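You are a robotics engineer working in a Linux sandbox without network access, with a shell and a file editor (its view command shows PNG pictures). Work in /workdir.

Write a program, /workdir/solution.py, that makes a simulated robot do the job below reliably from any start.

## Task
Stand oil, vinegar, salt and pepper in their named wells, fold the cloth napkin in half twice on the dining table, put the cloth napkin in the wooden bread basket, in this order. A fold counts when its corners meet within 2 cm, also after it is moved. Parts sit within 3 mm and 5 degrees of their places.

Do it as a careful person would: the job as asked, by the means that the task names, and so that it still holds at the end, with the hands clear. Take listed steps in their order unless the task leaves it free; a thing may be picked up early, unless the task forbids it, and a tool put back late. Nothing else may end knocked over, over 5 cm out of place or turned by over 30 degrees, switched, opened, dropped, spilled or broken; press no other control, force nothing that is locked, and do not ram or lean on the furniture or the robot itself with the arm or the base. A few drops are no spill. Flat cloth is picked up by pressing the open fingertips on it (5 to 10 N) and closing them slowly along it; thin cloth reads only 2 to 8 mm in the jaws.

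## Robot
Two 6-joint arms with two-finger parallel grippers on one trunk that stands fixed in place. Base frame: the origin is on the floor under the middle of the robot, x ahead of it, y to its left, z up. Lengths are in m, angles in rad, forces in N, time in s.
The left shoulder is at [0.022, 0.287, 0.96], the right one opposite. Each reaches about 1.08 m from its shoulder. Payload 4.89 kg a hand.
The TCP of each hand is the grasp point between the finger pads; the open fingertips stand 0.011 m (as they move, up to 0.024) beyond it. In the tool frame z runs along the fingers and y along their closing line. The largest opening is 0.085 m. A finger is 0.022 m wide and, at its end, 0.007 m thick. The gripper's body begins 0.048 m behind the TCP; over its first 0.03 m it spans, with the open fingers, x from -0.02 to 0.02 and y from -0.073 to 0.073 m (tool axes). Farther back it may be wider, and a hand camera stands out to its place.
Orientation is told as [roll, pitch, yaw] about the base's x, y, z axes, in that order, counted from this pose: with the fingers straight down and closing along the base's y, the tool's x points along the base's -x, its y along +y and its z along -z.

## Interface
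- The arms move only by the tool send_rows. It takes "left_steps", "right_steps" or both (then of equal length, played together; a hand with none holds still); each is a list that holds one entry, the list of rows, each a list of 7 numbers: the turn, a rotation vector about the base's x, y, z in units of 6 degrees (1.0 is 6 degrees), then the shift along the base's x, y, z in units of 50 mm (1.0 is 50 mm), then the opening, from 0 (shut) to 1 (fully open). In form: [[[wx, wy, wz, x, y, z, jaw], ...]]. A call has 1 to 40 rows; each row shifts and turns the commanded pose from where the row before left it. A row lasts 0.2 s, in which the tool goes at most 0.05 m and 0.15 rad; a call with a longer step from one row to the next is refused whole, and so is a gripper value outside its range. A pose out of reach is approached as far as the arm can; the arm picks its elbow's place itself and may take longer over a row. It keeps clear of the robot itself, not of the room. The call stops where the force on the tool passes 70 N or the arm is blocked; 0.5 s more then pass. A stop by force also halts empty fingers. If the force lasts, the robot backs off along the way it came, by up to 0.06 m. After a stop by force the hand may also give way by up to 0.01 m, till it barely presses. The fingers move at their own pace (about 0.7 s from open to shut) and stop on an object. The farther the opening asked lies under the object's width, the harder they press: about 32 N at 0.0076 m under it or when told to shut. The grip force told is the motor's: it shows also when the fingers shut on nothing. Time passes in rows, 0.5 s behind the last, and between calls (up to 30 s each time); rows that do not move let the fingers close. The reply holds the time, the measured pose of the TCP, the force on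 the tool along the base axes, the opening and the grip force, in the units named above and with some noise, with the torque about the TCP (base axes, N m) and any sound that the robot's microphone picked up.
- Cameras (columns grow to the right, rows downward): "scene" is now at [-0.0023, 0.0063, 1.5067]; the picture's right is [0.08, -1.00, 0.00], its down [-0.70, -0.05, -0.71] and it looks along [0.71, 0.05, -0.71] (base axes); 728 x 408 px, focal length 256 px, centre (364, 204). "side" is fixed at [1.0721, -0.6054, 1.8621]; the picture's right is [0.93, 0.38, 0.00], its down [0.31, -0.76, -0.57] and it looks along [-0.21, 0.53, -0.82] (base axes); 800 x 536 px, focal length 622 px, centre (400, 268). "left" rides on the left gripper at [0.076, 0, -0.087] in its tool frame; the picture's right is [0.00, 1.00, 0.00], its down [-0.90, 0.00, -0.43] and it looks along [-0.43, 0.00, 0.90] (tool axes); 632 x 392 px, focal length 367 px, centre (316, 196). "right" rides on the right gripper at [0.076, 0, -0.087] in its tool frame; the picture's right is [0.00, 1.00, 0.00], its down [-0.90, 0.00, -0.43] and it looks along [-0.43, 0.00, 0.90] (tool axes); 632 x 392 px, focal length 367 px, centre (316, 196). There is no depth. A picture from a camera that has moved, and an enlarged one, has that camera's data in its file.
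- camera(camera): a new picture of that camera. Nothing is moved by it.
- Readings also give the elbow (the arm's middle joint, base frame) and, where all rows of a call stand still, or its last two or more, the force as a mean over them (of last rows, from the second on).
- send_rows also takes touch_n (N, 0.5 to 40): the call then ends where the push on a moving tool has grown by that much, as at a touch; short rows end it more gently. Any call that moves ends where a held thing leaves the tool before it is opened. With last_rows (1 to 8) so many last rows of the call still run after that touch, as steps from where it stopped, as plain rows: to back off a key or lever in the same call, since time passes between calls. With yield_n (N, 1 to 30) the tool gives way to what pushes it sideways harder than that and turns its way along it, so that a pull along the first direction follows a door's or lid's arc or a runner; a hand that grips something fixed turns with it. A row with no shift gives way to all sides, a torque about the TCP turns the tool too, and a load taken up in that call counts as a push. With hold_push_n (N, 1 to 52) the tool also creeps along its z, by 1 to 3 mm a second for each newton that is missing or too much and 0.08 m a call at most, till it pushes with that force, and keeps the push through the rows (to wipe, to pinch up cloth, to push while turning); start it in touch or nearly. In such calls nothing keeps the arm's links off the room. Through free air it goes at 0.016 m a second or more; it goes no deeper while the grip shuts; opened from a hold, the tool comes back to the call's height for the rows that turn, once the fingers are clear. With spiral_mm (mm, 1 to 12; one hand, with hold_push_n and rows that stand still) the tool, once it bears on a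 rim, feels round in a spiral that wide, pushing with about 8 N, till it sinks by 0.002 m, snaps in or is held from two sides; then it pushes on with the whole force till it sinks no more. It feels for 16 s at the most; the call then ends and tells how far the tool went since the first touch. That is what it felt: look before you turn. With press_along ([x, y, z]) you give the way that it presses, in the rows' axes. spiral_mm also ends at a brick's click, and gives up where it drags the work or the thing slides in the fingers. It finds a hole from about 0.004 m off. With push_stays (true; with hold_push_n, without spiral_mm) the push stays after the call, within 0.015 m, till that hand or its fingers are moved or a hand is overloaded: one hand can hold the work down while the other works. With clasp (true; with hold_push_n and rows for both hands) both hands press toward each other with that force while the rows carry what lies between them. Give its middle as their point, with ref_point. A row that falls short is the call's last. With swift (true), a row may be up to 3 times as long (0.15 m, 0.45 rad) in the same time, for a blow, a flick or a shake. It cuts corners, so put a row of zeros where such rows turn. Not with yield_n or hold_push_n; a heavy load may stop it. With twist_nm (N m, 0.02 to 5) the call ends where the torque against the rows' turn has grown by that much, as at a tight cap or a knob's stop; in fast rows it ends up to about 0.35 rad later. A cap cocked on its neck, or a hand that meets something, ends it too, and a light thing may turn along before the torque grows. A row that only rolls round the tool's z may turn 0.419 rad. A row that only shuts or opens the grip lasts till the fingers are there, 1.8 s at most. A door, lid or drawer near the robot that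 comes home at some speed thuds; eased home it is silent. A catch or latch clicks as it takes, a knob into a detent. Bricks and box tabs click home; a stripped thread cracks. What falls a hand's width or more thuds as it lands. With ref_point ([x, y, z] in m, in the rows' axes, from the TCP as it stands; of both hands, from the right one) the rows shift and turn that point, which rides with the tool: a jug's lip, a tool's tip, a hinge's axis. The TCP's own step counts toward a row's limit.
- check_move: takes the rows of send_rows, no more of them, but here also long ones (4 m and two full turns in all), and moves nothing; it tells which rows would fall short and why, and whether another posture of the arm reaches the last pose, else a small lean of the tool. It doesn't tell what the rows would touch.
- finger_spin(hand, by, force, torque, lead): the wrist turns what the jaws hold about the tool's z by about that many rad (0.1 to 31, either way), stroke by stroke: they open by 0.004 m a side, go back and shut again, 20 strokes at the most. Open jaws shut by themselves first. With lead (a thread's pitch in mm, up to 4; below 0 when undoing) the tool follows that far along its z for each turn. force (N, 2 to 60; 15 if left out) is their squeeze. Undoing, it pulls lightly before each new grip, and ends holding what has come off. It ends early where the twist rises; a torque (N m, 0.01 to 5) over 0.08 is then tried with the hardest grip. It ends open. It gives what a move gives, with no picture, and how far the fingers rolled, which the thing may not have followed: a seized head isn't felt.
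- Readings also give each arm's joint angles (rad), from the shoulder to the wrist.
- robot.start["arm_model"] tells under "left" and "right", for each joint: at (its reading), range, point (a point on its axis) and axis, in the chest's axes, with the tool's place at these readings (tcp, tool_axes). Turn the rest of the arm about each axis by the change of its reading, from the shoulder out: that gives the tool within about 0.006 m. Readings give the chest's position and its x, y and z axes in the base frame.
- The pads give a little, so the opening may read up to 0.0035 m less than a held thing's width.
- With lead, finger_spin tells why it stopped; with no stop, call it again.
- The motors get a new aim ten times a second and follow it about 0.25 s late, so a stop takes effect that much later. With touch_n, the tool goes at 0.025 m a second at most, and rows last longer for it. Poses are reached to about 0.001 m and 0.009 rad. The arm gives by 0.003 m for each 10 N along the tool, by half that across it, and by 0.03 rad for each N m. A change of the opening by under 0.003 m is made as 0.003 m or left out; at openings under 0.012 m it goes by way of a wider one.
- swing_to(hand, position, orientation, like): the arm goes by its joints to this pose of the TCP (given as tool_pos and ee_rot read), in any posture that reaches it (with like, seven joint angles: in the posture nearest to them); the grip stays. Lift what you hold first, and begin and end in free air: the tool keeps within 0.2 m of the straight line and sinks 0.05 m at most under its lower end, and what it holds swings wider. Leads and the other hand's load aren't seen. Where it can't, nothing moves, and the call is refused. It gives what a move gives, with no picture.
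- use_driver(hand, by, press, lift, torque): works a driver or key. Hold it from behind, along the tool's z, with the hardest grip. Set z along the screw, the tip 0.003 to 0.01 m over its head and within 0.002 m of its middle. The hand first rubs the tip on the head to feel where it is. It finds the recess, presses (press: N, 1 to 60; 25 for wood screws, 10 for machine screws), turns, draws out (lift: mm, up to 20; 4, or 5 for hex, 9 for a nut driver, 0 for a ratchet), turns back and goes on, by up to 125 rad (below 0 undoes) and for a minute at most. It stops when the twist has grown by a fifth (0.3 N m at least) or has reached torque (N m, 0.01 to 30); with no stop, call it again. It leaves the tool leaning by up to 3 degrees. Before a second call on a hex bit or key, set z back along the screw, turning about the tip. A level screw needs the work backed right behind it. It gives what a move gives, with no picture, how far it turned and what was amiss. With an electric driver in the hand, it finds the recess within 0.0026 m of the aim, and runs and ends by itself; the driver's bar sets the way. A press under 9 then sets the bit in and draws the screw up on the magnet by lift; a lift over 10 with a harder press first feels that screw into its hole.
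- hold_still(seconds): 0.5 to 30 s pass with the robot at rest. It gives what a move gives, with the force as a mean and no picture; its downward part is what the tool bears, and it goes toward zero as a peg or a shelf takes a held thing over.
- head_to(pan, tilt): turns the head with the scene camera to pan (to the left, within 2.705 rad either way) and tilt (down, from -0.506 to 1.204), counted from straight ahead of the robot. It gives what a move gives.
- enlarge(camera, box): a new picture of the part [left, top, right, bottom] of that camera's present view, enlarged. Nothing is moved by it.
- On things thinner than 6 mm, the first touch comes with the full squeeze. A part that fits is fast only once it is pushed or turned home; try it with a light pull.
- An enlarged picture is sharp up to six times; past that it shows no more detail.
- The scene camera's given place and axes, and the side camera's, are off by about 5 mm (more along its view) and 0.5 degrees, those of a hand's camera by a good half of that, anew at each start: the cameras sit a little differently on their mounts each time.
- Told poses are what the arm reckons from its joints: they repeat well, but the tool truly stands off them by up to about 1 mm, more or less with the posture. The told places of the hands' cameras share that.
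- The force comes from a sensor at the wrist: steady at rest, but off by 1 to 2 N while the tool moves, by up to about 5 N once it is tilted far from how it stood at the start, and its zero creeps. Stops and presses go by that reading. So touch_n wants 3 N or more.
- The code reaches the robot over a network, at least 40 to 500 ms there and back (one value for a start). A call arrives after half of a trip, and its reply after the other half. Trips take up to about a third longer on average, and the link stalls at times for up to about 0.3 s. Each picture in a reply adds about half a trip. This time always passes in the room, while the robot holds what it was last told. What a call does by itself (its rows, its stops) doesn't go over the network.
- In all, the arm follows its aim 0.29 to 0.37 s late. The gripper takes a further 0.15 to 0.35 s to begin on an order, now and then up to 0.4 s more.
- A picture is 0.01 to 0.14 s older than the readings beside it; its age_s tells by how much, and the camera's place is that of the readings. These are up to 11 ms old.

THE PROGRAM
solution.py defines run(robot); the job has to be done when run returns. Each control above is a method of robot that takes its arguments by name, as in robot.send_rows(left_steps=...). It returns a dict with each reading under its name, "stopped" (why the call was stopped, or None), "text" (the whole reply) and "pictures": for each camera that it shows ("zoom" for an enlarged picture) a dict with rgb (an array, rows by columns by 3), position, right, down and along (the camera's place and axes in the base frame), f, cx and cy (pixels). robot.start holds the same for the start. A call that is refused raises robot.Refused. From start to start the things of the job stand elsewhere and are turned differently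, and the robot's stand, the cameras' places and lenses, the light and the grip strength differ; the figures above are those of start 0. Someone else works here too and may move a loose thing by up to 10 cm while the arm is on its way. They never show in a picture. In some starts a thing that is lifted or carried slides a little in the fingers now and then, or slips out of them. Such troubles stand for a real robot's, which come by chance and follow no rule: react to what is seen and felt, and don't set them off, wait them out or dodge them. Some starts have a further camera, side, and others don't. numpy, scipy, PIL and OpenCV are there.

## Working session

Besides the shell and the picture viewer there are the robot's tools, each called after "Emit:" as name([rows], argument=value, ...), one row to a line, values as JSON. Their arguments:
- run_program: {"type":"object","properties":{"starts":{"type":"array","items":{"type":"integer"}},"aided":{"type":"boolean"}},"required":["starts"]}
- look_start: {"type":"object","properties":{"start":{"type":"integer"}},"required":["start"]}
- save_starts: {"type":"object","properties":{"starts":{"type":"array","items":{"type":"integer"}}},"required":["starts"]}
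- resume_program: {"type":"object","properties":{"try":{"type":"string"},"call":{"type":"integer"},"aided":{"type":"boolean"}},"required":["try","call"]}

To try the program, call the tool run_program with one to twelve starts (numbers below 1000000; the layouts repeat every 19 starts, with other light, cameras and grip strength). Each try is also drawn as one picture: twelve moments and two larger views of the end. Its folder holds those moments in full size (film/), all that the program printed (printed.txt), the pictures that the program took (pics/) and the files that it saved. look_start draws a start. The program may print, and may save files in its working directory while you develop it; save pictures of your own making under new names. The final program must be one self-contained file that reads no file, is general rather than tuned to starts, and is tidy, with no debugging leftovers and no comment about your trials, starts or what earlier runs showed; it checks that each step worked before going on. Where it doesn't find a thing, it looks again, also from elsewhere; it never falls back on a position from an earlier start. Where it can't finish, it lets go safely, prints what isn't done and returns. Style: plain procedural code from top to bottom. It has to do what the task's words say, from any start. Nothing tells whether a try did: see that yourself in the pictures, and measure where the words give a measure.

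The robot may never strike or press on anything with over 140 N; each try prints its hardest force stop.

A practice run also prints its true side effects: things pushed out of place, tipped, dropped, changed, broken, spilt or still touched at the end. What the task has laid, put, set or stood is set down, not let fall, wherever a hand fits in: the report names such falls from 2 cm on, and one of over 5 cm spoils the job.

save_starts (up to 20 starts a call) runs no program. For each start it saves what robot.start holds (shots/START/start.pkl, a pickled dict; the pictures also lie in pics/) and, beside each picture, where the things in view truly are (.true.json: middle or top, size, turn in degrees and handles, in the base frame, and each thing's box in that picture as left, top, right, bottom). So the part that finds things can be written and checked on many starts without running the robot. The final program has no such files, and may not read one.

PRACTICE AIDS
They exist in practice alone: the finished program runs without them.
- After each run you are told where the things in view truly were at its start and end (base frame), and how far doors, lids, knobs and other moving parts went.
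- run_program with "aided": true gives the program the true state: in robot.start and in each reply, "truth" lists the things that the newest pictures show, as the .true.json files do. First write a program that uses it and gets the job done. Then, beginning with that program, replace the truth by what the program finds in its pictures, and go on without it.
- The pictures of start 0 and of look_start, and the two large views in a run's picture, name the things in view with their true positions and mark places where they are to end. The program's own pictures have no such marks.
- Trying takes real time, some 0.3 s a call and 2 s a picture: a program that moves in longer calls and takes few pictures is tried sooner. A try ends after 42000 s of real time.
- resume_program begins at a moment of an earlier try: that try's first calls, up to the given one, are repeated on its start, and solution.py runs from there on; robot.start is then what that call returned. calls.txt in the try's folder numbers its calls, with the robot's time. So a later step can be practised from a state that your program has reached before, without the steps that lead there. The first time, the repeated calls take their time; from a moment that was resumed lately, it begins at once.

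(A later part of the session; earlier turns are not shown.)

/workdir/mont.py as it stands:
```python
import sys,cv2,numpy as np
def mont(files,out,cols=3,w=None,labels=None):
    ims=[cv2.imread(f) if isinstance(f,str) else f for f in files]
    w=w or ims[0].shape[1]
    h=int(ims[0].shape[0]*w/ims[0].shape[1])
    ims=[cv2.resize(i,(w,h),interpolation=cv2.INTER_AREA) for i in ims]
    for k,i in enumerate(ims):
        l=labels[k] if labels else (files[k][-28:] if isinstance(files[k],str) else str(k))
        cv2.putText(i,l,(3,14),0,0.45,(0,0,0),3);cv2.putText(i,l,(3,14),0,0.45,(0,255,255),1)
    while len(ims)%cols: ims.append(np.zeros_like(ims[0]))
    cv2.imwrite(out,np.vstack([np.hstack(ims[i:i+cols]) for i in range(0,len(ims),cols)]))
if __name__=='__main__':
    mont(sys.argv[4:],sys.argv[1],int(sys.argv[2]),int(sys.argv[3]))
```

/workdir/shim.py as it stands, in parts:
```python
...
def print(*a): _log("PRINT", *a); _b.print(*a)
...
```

Emit:
run_program(starts=[2000,2001,2002,2003,2004,2005,2006,2007,2008,2009,2010,2011], aided=false)

```text
start 2000: the program ran to its end; ended at 369 s after 201 calls; force stops 0; side effects: none; picture: runs/040_start2000/film.png
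truly, at the start (base frame, m): oil cruet middle [0.925, -0.285, 0.816], turned 0.0 degrees; vinegar cruet middle [0.85, -0.195, 0.816], turned 0.0 degrees; salt cellar middle [0.925, -0.195, 0.803], turned 0.0 degrees; pepper pot middle [0.85, -0.285, 0.803], turned 0.0 degrees; cloth napkin middle [0.821, 0.051, 0.751], its own corners [[0.686, -0.125, 0.751], [0.985, -0.085, 0.751], [0.952, 0.217, 0.751], [0.651, 0.177, 0.751]], 100% lying open; dining table top [1.0, 0.05, 0.75], turned 0.0 degrees; wooden bread basket top [0.789, 0.403, 0.754], turned -66.0 degrees; cruet stand middle [0.72, -0.24, 0.779], turned -90.0 degrees; cruet board middle [0.8, -0.24, 0.758], turned -90.0 degrees
truly, at the end (base frame, m): oil cruet middle [0.763, -0.203, 0.824], turned 0.0 degrees; vinegar cruet middle [0.761, -0.275, 0.824], turned 0.0 degrees; salt cellar middle [0.692, -0.203, 0.811], turned 0.0 degrees; pepper pot middle [0.691, -0.275, 0.811], turned 0.0 degrees; cloth napkin middle [0.79, 0.393, 0.758], its own corners [[0.89, 0.351, 0.756], [0.884, 0.354, 0.76], [0.887, 0.354, 0.755], [0.885, 0.357, 0.756]], 25% lying open; dining table top [1.0, 0.05, 0.75], turned 0.0 degrees; wooden bread basket top [0.789, 0.403, 0.754], turned -66.0 degrees; cruet stand middle [0.72, -0.24, 0.779], turned -90.0 degrees; wooden bread basket middle [0.789, 0.403, 0.77], turned -66.0 degrees; cruet board middle [0.8, -0.24, 0.758], turned -90.0 degrees
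truly, parts that move: green mailer right front ear turns from 90 (shut) to 0 (open) degrees: -0 at the start, -0 to -0 on the way, -0 at the end; green mailer front wall turns from 90 (shut) to 0 (open) degrees: 0 at the start, 0 to 0 on the way, 0 at the end; green mailer left front ear turns from 90 (shut) to 0 (open) degrees: -0 at the start, -0 to -0 on the way, -0 at the end
All done.

start 2001: the program ran to its end; ended at 385 s after 216 calls; force stops 0; side effects: none; picture: runs/040_start2001/film.png
truly, at the start (base frame, m): oil cruet middle [0.925, -0.285, 0.816], turned 0.0 degrees; vinegar cruet middle [0.85, -0.195, 0.816], turned 0.0 degrees; salt cellar middle [0.925, -0.195, 0.803], turned 0.0 degrees; pepper pot middle [0.85, -0.285, 0.803], turned 0.0 degrees; cloth napkin middle [0.821, 0.051, 0.751], its own corners [[0.686, -0.125, 0.751], [0.985, -0.085, 0.751], [0.951, 0.217, 0.751], [0.651, 0.177, 0.751]], 100% lying open; dining table top [1.0, 0.05, 0.75], turned 0.0 degrees; wooden bread basket top [0.793, 0.338, 0.754], turned -101.0 degrees; cruet stand middle [0.72, -0.24, 0.779], turned -90.0 degrees; cruet board middle [0.8, -0.24, 0.758], turned -90.0 degrees
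truly, at the end (base frame, m): oil cruet middle [0.762, -0.205, 0.824], turned 1.0 degrees; vinegar cruet middle [0.761, -0.277, 0.824], turned 0.0 degrees; salt cellar middle [0.691, -0.204, 0.811], turned 0.0 degrees; pepper pot middle [0.691, -0.276, 0.811], turned 1.0 degrees; cloth napkin middle [0.801, 0.355, 0.758], its own corners [[0.869, 0.275, 0.757], [0.866, 0.281, 0.76], [0.873, 0.272, 0.755], [0.866, 0.276, 0.756]], 26% lying open; dining table top [1.0, 0.05, 0.75], turned 0.0 degrees; wooden bread basket top [0.797, 0.369, 0.754], turned -101.0 degrees; cruet stand middle [0.72, -0.24, 0.779], turned -90.0 degrees; wooden bread basket middle [0.797, 0.369, 0.77], turned -101.0 degrees; cruet board middle [0.8, -0.24, 0.758], turned -90.0 degrees
truly, parts that move: green mailer left front ear turns from 90 (shut) to 0 (open) degrees: -0 at the start, -0 to -0 on the way, -0 at the end; green mailer front wall turns from 90 (shut) to 0 (open) degrees: 0 at the start, 0 to 0 on the way, 0 at the end; green mailer right front ear turns from 90 (shut) to 0 (open) degrees: -0 at the start, -0 to -0 on the way, -0 at the end
All done.

start 2002: the program ran to its end; ended at 302 s after 197 calls; force stops 0; side effects: none; picture: runs/040_start2002/film.png
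truly, at the start (base frame, m): oil cruet middle [0.925, -0.285, 0.816], turned 0.0 degrees; vinegar cruet middle [0.85, -0.195, 0.816], turned 0.0 degrees; salt cellar middle [0.925, -0.195, 0.803], turned 0.0 degrees; pepper pot middle [0.85, -0.285, 0.803], turned 0.0 degrees; cloth napkin middle [0.821, 0.051, 0.751], its own corners [[0.686, -0.125, 0.751], [0.985, -0.085, 0.751], [0.952, 0.217, 0.751], [0.651, 0.177, 0.751]], 100% lying open; dining table top [1.0, 0.05, 0.75], turned 0.0 degrees; wooden bread basket top [0.778, 0.388, 0.754], turned -64.0 degrees; cruet stand middle [0.72, -0.24, 0.779], turned -90.0 degrees; cruet board middle [0.8, -0.24, 0.758], turned -90.0 degrees
truly, at the end (base frame, m): oil cruet middle [0.761, -0.205, 0.824], turned 0.0 degrees; vinegar cruet middle [0.762, -0.276, 0.824], turned 0.0 degrees; salt cellar middle [0.692, -0.204, 0.811], turned 0.0 degrees; pepper pot middle [0.692, -0.276, 0.811], turned 0.0 degrees; cloth napkin middle [0.782, 0.386, 0.758], its own corners [[0.884, 0.347, 0.755], [0.879, 0.349, 0.76], [0.88, 0.351, 0.755], [0.876, 0.352, 0.756]], 25% lying open; dining table top [1.0, 0.05, 0.75], turned 0.0 degrees; wooden bread basket top [0.778, 0.388, 0.754], turned -64.0 degrees; wooden bread basket middle [0.778, 0.388, 0.77], turned -64.0 degrees; cruet stand middle [0.72, -0.24, 0.779], turned -90.0 degrees; cruet board middle [0.8, -0.24, 0.758], turned -90.0 degrees
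truly, parts that move: green mailer right front ear turns from 90 (shut) to 0 (open) degrees: -0 at the start, -0 to -0 on the way, -0 at the end; green mailer front wall turns from 90 (shut) to 0 (open) degrees: 0 at the start, 0 to 0 on the way, 0 at the end; green mailer left front ear turns from 90 (shut) to 0 (open) degrees: -0 at the start, -0 to -0 on the way, -0 at the end
All done.

start 2003: the program ran to its end; ended at 622 s after 363 calls; force stops 0; side effects: none; picture: runs/040_start2003/film.png
truly, at the start (base frame, m): oil cruet middle [0.925, -0.285, 0.816], turned 0.0 degrees; vinegar cruet middle [0.85, -0.195, 0.816], turned 0.0 degrees; salt cellar middle [0.925, -0.195, 0.803], turned 0.0 degrees; pepper pot middle [0.85, -0.285, 0.803], turned 0.0 degrees; cloth napkin middle [0.821, 0.051, 0.751], its own corners [[0.686, -0.125, 0.751], [0.985, -0.085, 0.751], [0.952, 0.217, 0.751], [0.651, 0.177, 0.751]], 100% lying open; dining table top [1.0, 0.05, 0.75], turned 0.0 degrees; wooden bread basket top [0.781, 0.388, 0.754], turned -119.0 degrees; cruet stand middle [0.72, -0.24, 0.779], turned -90.0 degrees; wooden bread basket middle [0.781, 0.388, 0.77], turned -119.0 degrees; cruet board middle [0.8, -0.24, 0.758], turned -90.0 degrees
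truly, at the end (base frame, m): oil cruet middle [0.761, -0.204, 0.824], turned 0.0 degrees; vinegar cruet middle [0.761, -0.277, 0.824], turned 0.0 degrees; salt cellar middle [0.693, -0.205, 0.811], turned -171.0 degrees; pepper pot middle [0.692, -0.277, 0.811], turned 1.0 degrees; cloth napkin middle [0.778, 0.376, 0.758], its own corners [[0.811, 0.27, 0.756], [0.779, 0.294, 0.759], [0.809, 0.272, 0.755], [0.808, 0.278, 0.756]], 27% lying open; dining table top [1.0, 0.05, 0.75], turned 0.0 degrees; wooden bread basket top [0.781, 0.388, 0.754], turned -119.0 degrees; wooden bread basket middle [0.781, 0.388, 0.77], turned -119.0 degrees; cruet stand middle [0.72, -0.24, 0.779], turned -90.0 degrees; cruet board middle [0.8, -0.24, 0.758], turned -90.0 degrees
truly, parts that move: green mailer right front ear turns from 90 (shut) to 0 (open) degrees: -0 at the start, -0 to -0 on the way, -0 at the end; green mailer front wall turns from 90 (shut) to 0 (open) degrees: 0 at the start, 0 to 0 on the way, 0 at the end; green mailer left front ear turns from 90 (shut) to 0 (open) degrees: -0 at the start, -0 to -0 on the way, -0 at the end
All done.

start 2004: the program ran to its end; ended at 355 s after 197 calls; force stops 0; side effects: none; picture: runs/040_start2004/film.png
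truly, at the start (base frame, m): oil cruet middle [0.925, -0.285, 0.816], turned 0.0 degrees; vinegar cruet middle [0.85, -0.195, 0.816], turned 0.0 degrees; salt cellar middle [0.925, -0.195, 0.803], turned 0.0 degrees; pepper pot middle [0.85, -0.285, 0.803], turned 0.0 degrees; cloth napkin middle [0.821, 0.051, 0.751], its own corners [[0.686, -0.125, 0.751], [0.985, -0.085, 0.751], [0.952, 0.217, 0.751], [0.651, 0.177, 0.751]], 100% lying open; dining table top [1.0, 0.05, 0.75], turned 0.0 degrees; wooden bread basket top [0.773, 0.377, 0.754], turned -112.0 degrees; cruet stand middle [0.72, -0.24, 0.779], turned -90.0 degrees; cruet board middle [0.8, -0.24, 0.758], turned -90.0 degrees
truly, at the end (base frame, m): oil cruet middle [0.762, -0.203, 0.824], turned 0.0 degrees; vinegar cruet middle [0.763, -0.275, 0.824], turned 0.0 degrees; salt cellar middle [0.692, -0.203, 0.811], turned 0.0 degrees; pepper pot middle [0.692, -0.275, 0.811], turned 0.0 degrees; cloth napkin middle [0.777, 0.374, 0.758], its own corners [[0.827, 0.273, 0.755], [0.824, 0.279, 0.757], [0.821, 0.282, 0.755], [0.822, 0.287, 0.756]], 25% lying open; dining table top [1.0, 0.05, 0.75], turned 0.0 degrees; wooden bread basket top [0.773, 0.377, 0.754], turned -112.0 degrees; wooden bread basket middle [0.773, 0.377, 0.77], turned -112.0 degrees; cruet stand middle [0.72, -0.24, 0.779], turned -90.0 degrees; cruet board middle [0.8, -0.24, 0.758], turned -90.0 degrees
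truly, parts that move: green mailer right front ear turns from 90 (shut) to 0 (open) degrees: -0 at the start, -0 to -0 on the way, -0 at the end; green mailer front wall turns from 90 (shut) to 0 (open) degrees: 0 at the start, 0 to 0 on the way, 0 at the end; green mailer left front ear turns from 90 (shut) to 0 (open) degrees: -0 at the start, -0 to -0 on the way, -0 at the end
All done.

start 2005: the program ran to its end; ended at 344 s after 212 calls; force stops 0; side effects: none; picture: runs/040_start2005/film.png
truly, at the start (base frame, m): oil cruet middle [0.925, -0.285, 0.816], turned 0.0 degrees; vinegar cruet middle [0.85, -0.195, 0.816], turned 0.0 degrees; salt cellar middle [0.925, -0.195, 0.803], turned 0.0 degrees; pepper pot middle [0.85, -0.285, 0.803], turned 0.0 degrees; cloth napkin middle [0.821, 0.051, 0.751], its own corners [[0.686, -0.125, 0.751], [0.985, -0.085, 0.751], [0.952, 0.217, 0.751], [0.651, 0.177, 0.751]], 100% lying open; dining table top [1.0, 0.05, 0.75], turned 0.0 degrees; wooden bread basket top [0.746, 0.381, 0.754], turned -83.0 degrees; cruet stand middle [0.72, -0.24, 0.779], turned -90.0 degrees; wooden bread basket middle [0.746, 0.381, 0.77], turned -83.0 degrees; cruet board middle [0.8, -0.24, 0.758], turned -90.0 degrees
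truly, at the end (base frame, m): oil cruet middle [0.762, -0.205, 0.824], turned 0.0 degrees; vinegar cruet middle [0.762, -0.275, 0.824], turned 0.0 degrees; salt cellar middle [0.692, -0.204, 0.811], turned 0.0 degrees; pepper pot middle [0.692, -0.277, 0.811], turned -3.0 degrees; cloth napkin middle [0.749, 0.374, 0.758], its own corners [[0.833, 0.303, 0.755], [0.83, 0.307, 0.759], [0.828, 0.312, 0.756], [0.829, 0.316, 0.756]], 25% lying open; dining table top [1.0, 0.05, 0.75], turned 0.0 degrees; wooden bread basket top [0.746, 0.381, 0.754], turned -83.0 degrees; wooden bread basket middle [0.746, 0.381, 0.77], turned -83.0 degrees; cruet stand middle [0.72, -0.24, 0.779], turned -90.0 degrees; cruet board middle [0.8, -0.24, 0.758], turned -90.0 degrees
truly, parts that move: green mailer right front ear turns from 90 (shut) to 0 (open) degrees: -0 at the start, -0 to -0 on the way, -0 at the end; green mailer front wall turns from 90 (shut) to 0 (open) degrees: 0 at the start, 0 to 0 on the way, 0 at the end; green mailer left front ear turns from 90 (shut) to 0 (open) degrees: -0 at the start, -0 to -0 on the way, -0 at the end
All done.

start 2006: the program ran to its end; ended at 319 s after 200 calls; force stops 0; side effects: none; picture: runs/040_start2006/film.png
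truly, at the start (base frame, m): oil cruet middle [0.925, -0.285, 0.816], turned 0.0 degrees; vinegar cruet middle [0.85, -0.195, 0.816], turned 0.0 degrees; salt cellar middle [0.925, -0.195, 0.803], turned 0.0 degrees; pepper pot middle [0.85, -0.285, 0.803], turned 0.0 degrees; cloth napkin middle [0.821, 0.051, 0.751], its own corners [[0.686, -0.125, 0.751], [0.985, -0.085, 0.751], [0.952, 0.217, 0.751], [0.651, 0.177, 0.751]], 100% lying open; dining table top [1.0, 0.05, 0.75], turned 0.0 degrees; wooden bread basket top [0.82, 0.366, 0.754], turned -85.0 degrees; cruet stand middle [0.72, -0.24, 0.779], turned -90.0 degrees; wooden bread basket middle [0.82, 0.366, 0.77], turned -85.0 degrees
truly, at the end (base frame, m): oil cruet middle [0.762, -0.204, 0.824], turned -1.0 degrees; vinegar cruet middle [0.763, -0.276, 0.824], turned 0.0 degrees; salt cellar middle [0.692, -0.204, 0.811], turned 0.0 degrees; pepper pot middle [0.692, -0.276, 0.811], turned 0.0 degrees; cloth napkin middle [0.823, 0.357, 0.758], its own corners [[0.906, 0.281, 0.755], [0.905, 0.296, 0.76], [0.907, 0.298, 0.755], [0.904, 0.296, 0.756]], 25% lying open; dining table top [1.0, 0.05, 0.75], turned 0.0 degrees; wooden bread basket top [0.82, 0.366, 0.754], turned -85.0 degrees; cruet stand middle [0.72, -0.24, 0.779], turned -90.0 degrees; wooden bread basket middle [0.82, 0.366, 0.77], turned -85.0 degrees; cruet board middle [0.8, -0.24, 0.758], turned -90.0 degrees
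truly, parts that move: green mailer right front ear turns from 90 (shut) to 0 (open) degrees: -0 at the start, -0 to -0 on the way, -0 at the end; green mailer front wall turns from 90 (shut) to 0 (open) degrees: 0 at the start, 0 to 0 on the way, 0 at the end; green mailer left front ear turns from 90 (shut) to 0 (open) degrees: -0 at the start, -0 to -0 on the way, -0 at the end
All done.

start 2007: the program ran to its end; ended at 329 s after 201 calls; force stops 0; side effects: none; picture: runs/040_start2007/film.png
truly, at the start (base frame, m): oil cruet middle [0.925, -0.285, 0.816], turned 0.0 degrees; vinegar cruet middle [0.85, -0.195, 0.816], turned 0.0 degrees; salt cellar middle [0.925, -0.195, 0.803], turned 0.0 degrees; pepper pot middle [0.85, -0.285, 0.803], turned 0.0 degrees; cloth napkin middle [0.821, 0.051, 0.751], its own corners [[0.686, -0.125, 0.751], [0.985, -0.085, 0.751], [0.952, 0.217, 0.751], [0.651, 0.177, 0.751]], 100% lying open; dining table top [1.0, 0.05, 0.75], turned 0.0 degrees; wooden bread basket top [0.751, 0.364, 0.754], turned -91.0 degrees; cruet stand middle [0.72, -0.24, 0.779], turned -90.0 degrees; wooden bread basket middle [0.751, 0.364, 0.77], turned -91.0 degrees; cruet board middle [0.8, -0.24, 0.758], turned -90.0 degrees
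truly, at the end (base frame, m): oil cruet middle [0.763, -0.203, 0.824], turned 0.0 degrees; vinegar cruet middle [0.762, -0.275, 0.824], turned 0.0 degrees; salt cellar middle [0.692, -0.204, 0.811], turned 0.0 degrees; pepper pot middle [0.692, -0.277, 0.811], turned 0.0 degrees; cloth napkin middle [0.756, 0.36, 0.758], its own corners [[0.831, 0.282, 0.755], [0.827, 0.287, 0.76], [0.83, 0.285, 0.755], [0.826, 0.288, 0.756]], 25% lying open; dining table top [1.0, 0.05, 0.75], turned 0.0 degrees; wooden bread basket top [0.751, 0.364, 0.754], turned -91.0 degrees; wooden bread basket middle [0.751, 0.364, 0.77], turned -91.0 degrees; cruet stand middle [0.72, -0.24, 0.779], turned -90.0 degrees; cruet board middle [0.8, -0.24, 0.758], turned -90.0 degrees
truly, parts that move: green mailer right front ear turns from 90 (shut) to 0 (open) degrees: -0 at the start, -0 to -0 on the way, -0 at the end; green mailer front wall turns from 90 (shut) to 0 (open) degrees: 0 at the start, 0 to 0 on the way, 0 at the end; green mailer left front ear turns from 90 (shut) to 0 (open) degrees: -0 at the start, -0 to -0 on the way, -0 at the end
All done.

start 2008: the program ran to its end; ended at 303 s after 200 calls; force stops 0; side effects: none; picture: runs/040_start2008/film.png
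truly, at the start (base frame, m): oil cruet middle [0.925, -0.285, 0.816], turned 0.0 degrees; vinegar cruet middle [0.85, -0.195, 0.816], turned 0.0 degrees; salt cellar middle [0.925, -0.195, 0.803], turned 0.0 degrees; pepper pot middle [0.85, -0.285, 0.803], turned 0.0 degrees; cloth napkin middle [0.821, 0.051, 0.751], its own corners [[0.686, -0.125, 0.751], [0.985, -0.085, 0.751], [0.952, 0.217, 0.751], [0.651, 0.177, 0.751]], 100% lying open; dining table top [1.0, 0.05, 0.75], turned 0.0 degrees; wooden bread basket top [0.745, 0.385, 0.754], turned -87.0 degrees; cruet stand middle [0.72, -0.24, 0.779], turned -90.0 degrees; cruet board middle [0.8, -0.24, 0.758], turned -90.0 degrees
truly, at the end (base frame, m): oil cruet middle [0.762, -0.204, 0.824], turned 1.0 degrees; vinegar cruet middle [0.762, -0.276, 0.824], turned 0.0 degrees; salt cellar middle [0.693, -0.204, 0.811], turned 0.0 degrees; pepper pot middle [0.693, -0.277, 0.811], turned 0.0 degrees; cloth napkin middle [0.749, 0.38, 0.758], its own corners [[0.835, 0.308, 0.755], [0.831, 0.314, 0.76], [0.83, 0.32, 0.755], [0.828, 0.32, 0.756]], 25% lying open; dining table top [1.0, 0.05, 0.75], turned 0.0 degrees; wooden bread basket top [0.745, 0.385, 0.754], turned -87.0 degrees; wooden bread basket middle [0.745, 0.385, 0.77], turned -87.0 degrees; cruet stand middle [0.72, -0.24, 0.779], turned -90.0 degrees; cruet board middle [0.8, -0.24, 0.758], turned -90.0 degrees
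truly, parts that move: green mailer right front ear turns from 90 (shut) to 0 (open) degrees: -0 at the start, -0 to -0 on the way, -0 at the end; green mailer front wall turns from 90 (shut) to 0 (open) degrees: 0 at the start, 0 to 0 on the way, 0 at the end; green mailer left front ear turns from 90 (shut) to 0 (open) degrees: -0 at the start, -0 to -0 on the way, -0 at the end
All done.

start 2009: the program ran to its end; ended at 282 s after 196 calls; force stops 0; side effects: none; picture: runs/040_start2009/film.png
truly, at the start (base frame, m): oil cruet middle [0.925, -0.285, 0.816], turned 0.0 degrees; vinegar cruet middle [0.85, -0.195, 0.816], turned 0.0 degrees; salt cellar middle [0.925, -0.195, 0.803], turned 0.0 degrees; pepper pot middle [0.85, -0.285, 0.803], turned 0.0 degrees; cloth napkin middle [0.821, 0.051, 0.751], its own corners [[0.686, -0.125, 0.751], [0.985, -0.085, 0.751], [0.952, 0.217, 0.751], [0.651, 0.177, 0.751]], 100% lying open; dining table top [1.0, 0.05, 0.75], turned 0.0 degrees; wooden bread basket top [0.768, 0.347, 0.754], turned -93.0 degrees; cruet stand middle [0.72, -0.24, 0.779], turned -90.0 degrees; wooden bread basket middle [0.768, 0.347, 0.77], turned -93.0 degrees
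truly, at the end (base frame, m): oil cruet middle [0.762, -0.204, 0.824], turned 1.0 degrees; vinegar cruet middle [0.762, -0.276, 0.824], turned 0.0 degrees; salt cellar middle [0.692, -0.204, 0.811], turned -6.0 degrees; pepper pot middle [0.692, -0.276, 0.811], turned 0.0 degrees; cloth napkin middle [0.771, 0.344, 0.758], its own corners [[0.847, 0.265, 0.756], [0.843, 0.27, 0.759], [0.84, 0.266, 0.755], [0.839, 0.27, 0.756]], 26% lying open; dining table top [1.0, 0.05, 0.75], turned 0.0 degrees; wooden bread basket top [0.768, 0.347, 0.754], turned -93.0 degrees; wooden bread basket middle [0.768, 0.347, 0.77], turned -93.0 degrees; cruet stand middle [0.72, -0.24, 0.779], turned -90.0 degrees; cruet board middle [0.8, -0.24, 0.758], turned -90.0 degrees
truly, parts that move: green mailer right front ear turns from 90 (shut) to 0 (open) degrees: -0 at the start, -0 to -0 on the way, -0 at the end; green mailer front wall turns from 90 (shut) to 0 (open) degrees: 0 at the start, 0 to 0 on the way, 0 at the end; green mailer left front ear turns from 90 (shut) to 0 (open) degrees: -0 at the start, -0 to -0 on the way, -0 at the end
All done.

start 2010: the program ran to its end; ended at 312 s after 199 calls; force stops 0; side effects: none; picture: runs/040_start2010/film.png
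truly, at the start (base frame, m): oil cruet middle [0.925, -0.285, 0.816], turned 0.0 degrees; vinegar cruet middle [0.85, -0.195, 0.816], turned 0.0 degrees; salt cellar middle [0.925, -0.195, 0.803], turned 0.0 degrees; pepper pot middle [0.85, -0.285, 0.803], turned 0.0 degrees; cloth napkin middle [0.821, 0.051, 0.751], its own corners [[0.686, -0.125, 0.751], [0.985, -0.085, 0.751], [0.952, 0.217, 0.751], [0.651, 0.177, 0.751]], 100% lying open; dining table top [1.0, 0.05, 0.75], turned 0.0 degrees; wooden bread basket top [0.797, 0.402, 0.754], turned -113.0 degrees; cruet stand middle [0.72, -0.24, 0.779], turned -90.0 degrees; cruet board middle [0.8, -0.24, 0.758], turned -90.0 degrees
truly, at the end (base frame, m): oil cruet middle [0.762, -0.203, 0.824], turned -1.0 degrees; vinegar cruet middle [0.761, -0.277, 0.824], turned 0.0 degrees; salt cellar middle [0.692, -0.204, 0.811], turned 0.0 degrees; pepper pot middle [0.692, -0.276, 0.811], turned 1.0 degrees; cloth napkin middle [0.798, 0.389, 0.758], its own corners [[0.836, 0.29, 0.756], [0.824, 0.296, 0.758], [0.832, 0.284, 0.757], [0.84, 0.298, 0.756]], 26% lying open; dining table top [1.0, 0.05, 0.75], turned 0.0 degrees; wooden bread basket top [0.797, 0.402, 0.754], turned -113.0 degrees; cruet stand middle [0.72, -0.24, 0.779], turned -90.0 degrees; wooden bread basket middle [0.797, 0.402, 0.77], turned -113.0 degrees; cruet board middle [0.8, -0.24, 0.758], turned -90.0 degrees
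truly, parts that move: green mailer right front ear turns from 90 (shut) to 0 (open) degrees: -0 at the start, -0 to -0 on the way, -0 at the end; green mailer front wall turns from 90 (shut) to 0 (open) degrees: 0 at the start, 0 to 0 on the way, 0 at the end; green mailer left front ear turns from 90 (shut) to 0 (open) degrees: -0 at the start, -0 to -0 on the way, -0 at the end
All done.

start 2011: the program ran to its end; ended at 335 s after 212 calls; force stops 0; side effects: none; picture: runs/040_start2011/film.png
truly, at the start (base frame, m): oil cruet middle [0.925, -0.285, 0.816], turned 0.0 degrees; vinegar cruet middle [0.85, -0.195, 0.816], turned 0.0 degrees; salt cellar middle [0.925, -0.195, 0.803], turned 0.0 degrees; pepper pot middle [0.85, -0.285, 0.803], turned 0.0 degrees; cloth napkin middle [0.821, 0.051, 0.751], its own corners [[0.686, -0.125, 0.751], [0.985, -0.085, 0.751], [0.951, 0.217, 0.751], [0.651, 0.177, 0.751]], 100% lying open; dining table top [1.0, 0.05, 0.75], turned 0.0 degrees; wooden bread basket top [0.787, 0.354, 0.754], turned -113.0 degrees; cruet stand middle [0.72, -0.24, 0.779], turned -90.0 degrees; cruet board middle [0.8, -0.24, 0.758], turned -90.0 degrees; wooden bread basket middle [0.787, 0.354, 0.77], turned -113.0 degrees
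truly, at the end (base frame, m): oil cruet middle [0.762, -0.205, 0.824], turned -1.0 degrees; vinegar cruet middle [0.762, -0.277, 0.824], turned 0.0 degrees; salt cellar middle [0.692, -0.204, 0.811], turned 0.0 degrees; pepper pot middle [0.692, -0.276, 0.811], turned 0.0 degrees; cloth napkin middle [0.795, 0.36, 0.758], its own corners [[0.844, 0.266, 0.755], [0.842, 0.272, 0.759], [0.853, 0.271, 0.755], [0.847, 0.273, 0.756]], 26% lying open; dining table top [1.0, 0.05, 0.75], turned 0.0 degrees; wooden bread basket top [0.792, 0.37, 0.754], turned -112.0 degrees; cruet stand middle [0.72, -0.24, 0.779], turned -90.0 degrees; wooden bread basket middle [0.792, 0.37, 0.77], turned -112.0 degrees; cruet board middle [0.8, -0.24, 0.758], turned -90.0 degrees
truly, parts that move: green mailer left front ear turns from 90 (shut) to 0 (open) degrees: -0 at the start, -0 to -0 on the way, -0 at the end; green mailer front wall turns from 90 (shut) to 0 (open) degrees: 0 at the start, 0 to 0 on the way, 0 at the end; green mailer right front ear turns from 90 (shut) to 0 (open) degrees: -0 at the start, -0 to -0 on the way, -0 at the end
All done.
```

```bash
cd /workdir && cat > gaps.py <<'EOF'
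import numpy as np, itertools, sys
def gap(c):
    c=np.array(c); return {f"{i}{j}": round(float(np.linalg.norm(c[i]-c[j])*1000),1) for i,j in itertools.combinations(range(4),2)}
R={2000:[[0.89, 0.351, 0.756], [0.884, 0.354, 0.76], [0.887, 0.354, 0.755], [0.885, 0.357, 0.756]],
2001:[[0.869, 0.275, 0.757], [0.866, 0.281, 0.76], [0.873, 0.272, 0.755], [0.866, 0.276, 0.756]],
2002:[[0.884, 0.347, 0.755], [0.879, 0.349, 0.76], [0.88, 0.351, 0.755], [0.876, 0.352, 0.756]],
2003:[[0.811, 0.27, 0.756], [0.779, 0.294, 0.759], [0.809, 0.272, 0.755], [0.808, 0.278, 0.756]],
2004:[[0.827, 0.273, 0.755], [0.824, 0.279, 0.757], [0.821, 0.282, 0.755], [0.822, 0.287, 0.756]],
2005:[[0.833, 0.303, 0.755], [0.83, 0.307, 0.759], [0.828, 0.312, 0.756], [0.829, 0.316, 0.756]],
2006:[[0.906, 0.281, 0.755], [0.905, 0.296, 0.76], [0.907, 0.298, 0.755], [0.904, 0.296, 0.756]],
2007:[[0.831, 0.282, 0.755], [0.827, 0.287, 0.76], [0.83, 0.285, 0.755], [0.826, 0.288, 0.756]],
2008:[[0.835, 0.308, 0.755], [0.831, 0.314, 0.76], [0.83, 0.32, 0.755], [0.828, 0.32, 0.756]],
2009:[[0.847, 0.265, 0.756], [0.843, 0.27, 0.759], [0.84, 0.266, 0.755], [0.839, 0.27, 0.756]],
2010:[[0.836, 0.29, 0.756], [0.824, 0.296, 0.758], [0.832, 0.284, 0.757], [0.84, 0.298, 0.756]],
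2011:[[0.844, 0.266, 0.755], [0.842, 0.272, 0.759], [0.853, 0.271, 0.755], [0.847, 0.273, 0.756]]}
if __name__=="__main__":
    for k,c in R.items():
        g=gap(c); print(k,max(g.values()),g)
EOF
python3 gaps.py; ls runs/040_start2003; ls runs/040_start2003/pics | wc -l; ls runs/040_start2003/pics | tail -24; cmp main.py solution.py && echo same
```

```text
2000 7.8 {'01': 7.8, '02': 4.4, '03': 7.8, '12': 5.8, '13': 5.1, '23': 3.7}
2001 12.4 {'01': 7.3, '02': 5.4, '03': 3.3, '12': 12.4, '13': 6.4, '23': 8.1}
2002 9.5 {'01': 7.3, '02': 5.7, '03': 9.5, '12': 5.5, '13': 5.8, '23': 4.2}
2003 40.1 {'01': 40.1, '02': 3.0, '03': 8.5, '12': 37.4, '13': 33.3, '23': 6.2}
2004 14.9 {'01': 7.0, '02': 10.8, '03': 14.9, '12': 4.7, '13': 8.3, '23': 5.2}
2005 13.6 {'01': 6.4, '02': 10.3, '03': 13.6, '12': 6.2, '13': 9.5, '23': 4.1}
2006 17.0 {'01': 15.8, '02': 17.0, '03': 15.2, '12': 5.7, '13': 4.1, '23': 3.7}
2007 8.1 {'01': 8.1, '02': 3.2, '03': 7.9, '12': 6.2, '13': 4.2, '23': 5.1}
2008 13.9 {'01': 8.8, '02': 13.0, '03': 13.9, '12': 7.9, '13': 7.8, '23': 2.2}
2009 9.4 {'01': 7.1, '02': 7.1, '03': 9.4, '12': 6.4, '13': 5.0, '23': 4.2}
2010 16.2 {'01': 13.6, '02': 7.3, '03': 8.9, '12': 14.5, '13': 16.2, '23': 16.2}
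2011 11.7 {'01': 7.5, '02': 10.3, '03': 7.7, '12': 11.7, '13': 5.9, '23': 6.4}
calls.txt
film
film.png
pics
printed.txt
solution.py
274
358_right.json
358_right.png
362_left.json
362_left.png
364_left.json
364_left.png
366_left.json
366_left.png
368_right.json
368_right.png
369_left.json
369_left.png
381_left.json
381_left.png
392_left.json
392_left.png
394_left.json
394_left.png
405_left.json
405_left.png
407_left.json
407_left.png
410_right.json
410_right.png
same
```

View /workdir/runs/040_start2003/film.png

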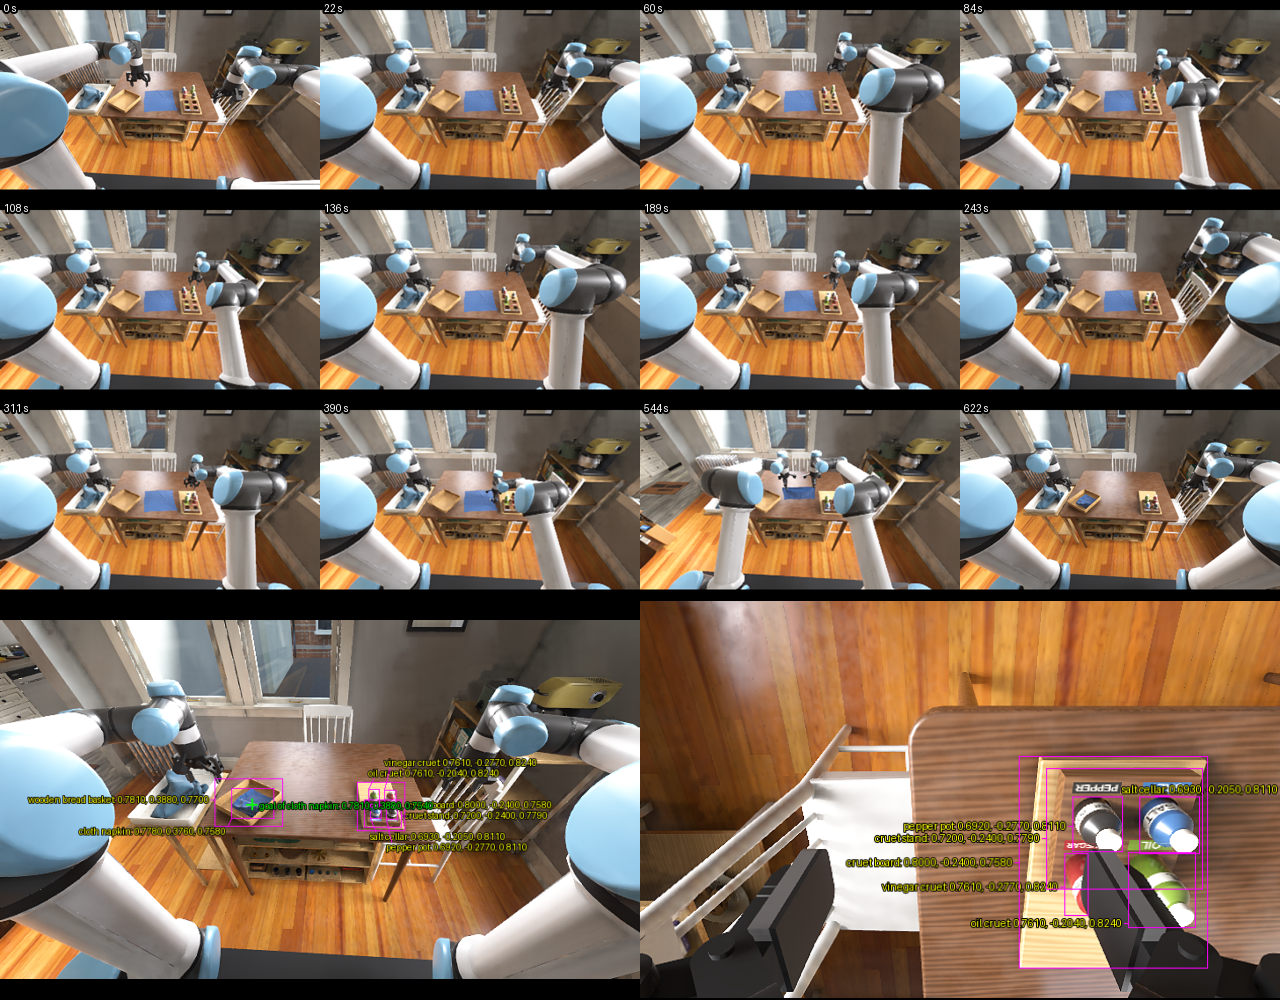

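```bash
cd /workdir && p=runs/040_start2003/pics && python3 mont.py my/a.png 3 632 $p/366_left.png $p/368_right.png $p/369_left.png $p/381_left.png $p/394_left.png $p/405_left.png
```

```text
(no output)
```

View /workdir/my/a.png

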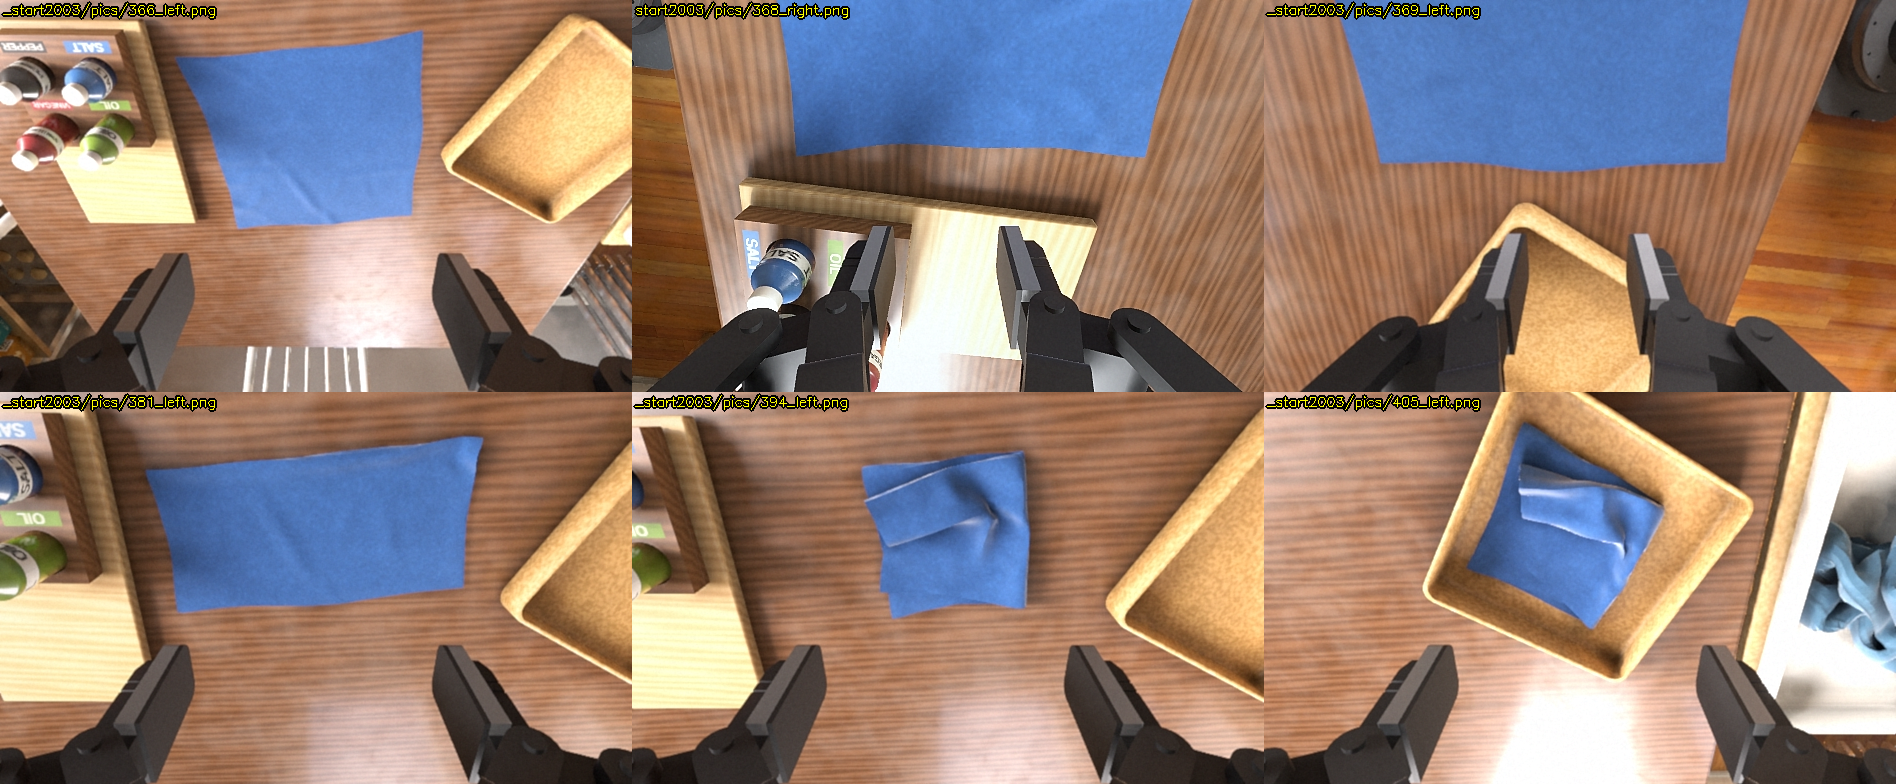

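```bash
cd /workdir; echo ----; cat mk.sh; echo ----; cat shim.py
```

```text
----
#!/bin/bash
# mk.sh EXPFILE "python lines"
(cat main.py shim.py $1; echo "$2") > solution.py
----


# ======================= development shim (not part of the final program)
import builtins as _b, functools as _ft, time as _time, traceback as _tb, os as _os, re as _re
np.set_printoptions(precision=4, suppress=True, linewidth=220)
_T0 = _time.time()
_S = {"depth": 0, "truth": {}, "calls": 0}
def _log(*a):
    with open("log.txt", "a") as f: _b.print(*a, file=f)
def _short(v):
    if isinstance(v, dict): return "<view>" if "rgb" in v else "{" + ", ".join(f"{k}:{_short(x)}" for k, x in v.items()) + "}"
    if isinstance(v, (list, tuple)): return "(" + ", ".join(_short(x) for x in v[:6]) + (",.." if len(v) > 6 else "") + ")"
    if isinstance(v, Rotation): return "R" + str(v.as_euler("ZYX").round(2))
    if isinstance(v, np.ndarray): return str(v.tolist() if v.dtype == bool else v.round(4).tolist()).replace(" ", "") if v.size <= 15 else f"<{v.shape}>"
    if isinstance(v, (float, np.floating)): return f"{v:.4f}"
    return str(v)
def _trace(name):
    f = globals()[name]
    @_ft.wraps(f)
    def g(*a, **k):
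        _S["depth"] += 1
        try: r = f(*a, **k)
        finally: _S["depth"] -= 1
        _log(f"{state['reply']['t']:6.1f} #{_S['calls']} w{_time.time()-_T0:.0f} " + " " * _S["depth"] + name, a[0] if a and isinstance(a[0], str) else "", "->", _short(r))
        if name in _AFTER: _AFTER[name](a, r)
        return r
    globals()[name] = g
def _thing(n): return _S["truth"].get(n)
def _gaps(tag):
    o = _thing("cloth napkin")
    if not o or "own_corners" not in o: return
    c = np.array(o["own_corners"])[:, :2]; d = lambda i, j: np.round((c[i] - c[j]) * 1000).astype(int)
    _log("GAP", tag, "NR-FR", d(0, 1), "NL-FL", d(3, 2), "FL-FR", d(2, 1), "NL-NR", d(3, 0), "top", o["top_z"], "max", round(1000 * max(np.linalg.norm(a - b) for a in c for b in c)), "C", o["own_corners"])
_N = {"oil": "oil cruet", "vinegar": "vinegar cruet", "salt": "salt cellar", "pepper": "pepper pot"}
def _bottle(a, r):
    o = _thing(_N[a[0]])
    if o: _log("   TRUE", a[0], {k: v for k, v in o.items() if k not in ("name", "box")})
def _widths(a, r): _log("   widths", *[(h, reading(h, "grip_width"), reading(h, "grasp_force"), float(round(tcp(h)[2], 4))) for h in a[0]])
_AFTER = {"measure_strip": lambda a, r: _gaps("1"), "measure_square": lambda a, r: _gaps("2" if "second fold" not in state["done"] else "3"),
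          "measure_bottle": _bottle, "stand_bottle": _bottle, "find_lying": _bottle, "right_bottle": _bottle, "pinch": _widths, "hoist": _widths,
          "regrip": lambda a, r: _widths([[a[0]]], r), "calibrate": lambda a, r: _log("   mount", state["mount"][a[0]])}
for _n in ("find_table find_stand calibrate find_well find_bottles find_cloth find_basket plan_carry measure_bottle grip_bottle "
           "lower_bottle seat_bottle carry_bottle not_in_their_wells stand_bottle pinch regrip hoist lay_down drop_pinch extent touching_point "
           "find_lying see_lying plan_lift right_bottle push_basket_off clear_napkin corners_from_above first_fold measure_strip second_fold measure_square stow_napkin see_basket").split():
    if _n in globals(): _trace(_n)
class _Robot:
    def __init__(self, robot): self._r = robot; self.start = robot.start; self.Refused = robot.Refused
    def __getattr__(self, name):
        f = getattr(self._r, name)
        def g(**k):
            r = f(**k); _S["calls"] += 1
            t = r.get("truth")
            if t:
                for o in (t["things"] if isinstance(t, dict) else t):
                    if "centre" in o or "own_corners" in o: _S["truth"][o["name"]] = o
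            if r.get("stopped"): _log(f"{r['t']:6.1f} #{_S['calls']}    stopped:", str(r["stopped"])[:110], [(h, r[h + "_tool_pos"], r[h + "_force"]) for h in HANDS if h + "_steps" in k])
            return r
        return g
_run = run
def print(*a): _log("PRINT", *a); _b.print(*a)
def _start(): return int(_re.search(r"start(\d+)", _os.getcwd()).group(1))
def run(robot):
    try:
        if "_setup" in globals(): _setup(_start())
        _run(_Robot(robot))
    except Exception:
        _log("EXC", _tb.format_exc())
    _log("END wall", round(_time.time() - _T0), "cpu", round(_time.process_time()))
```

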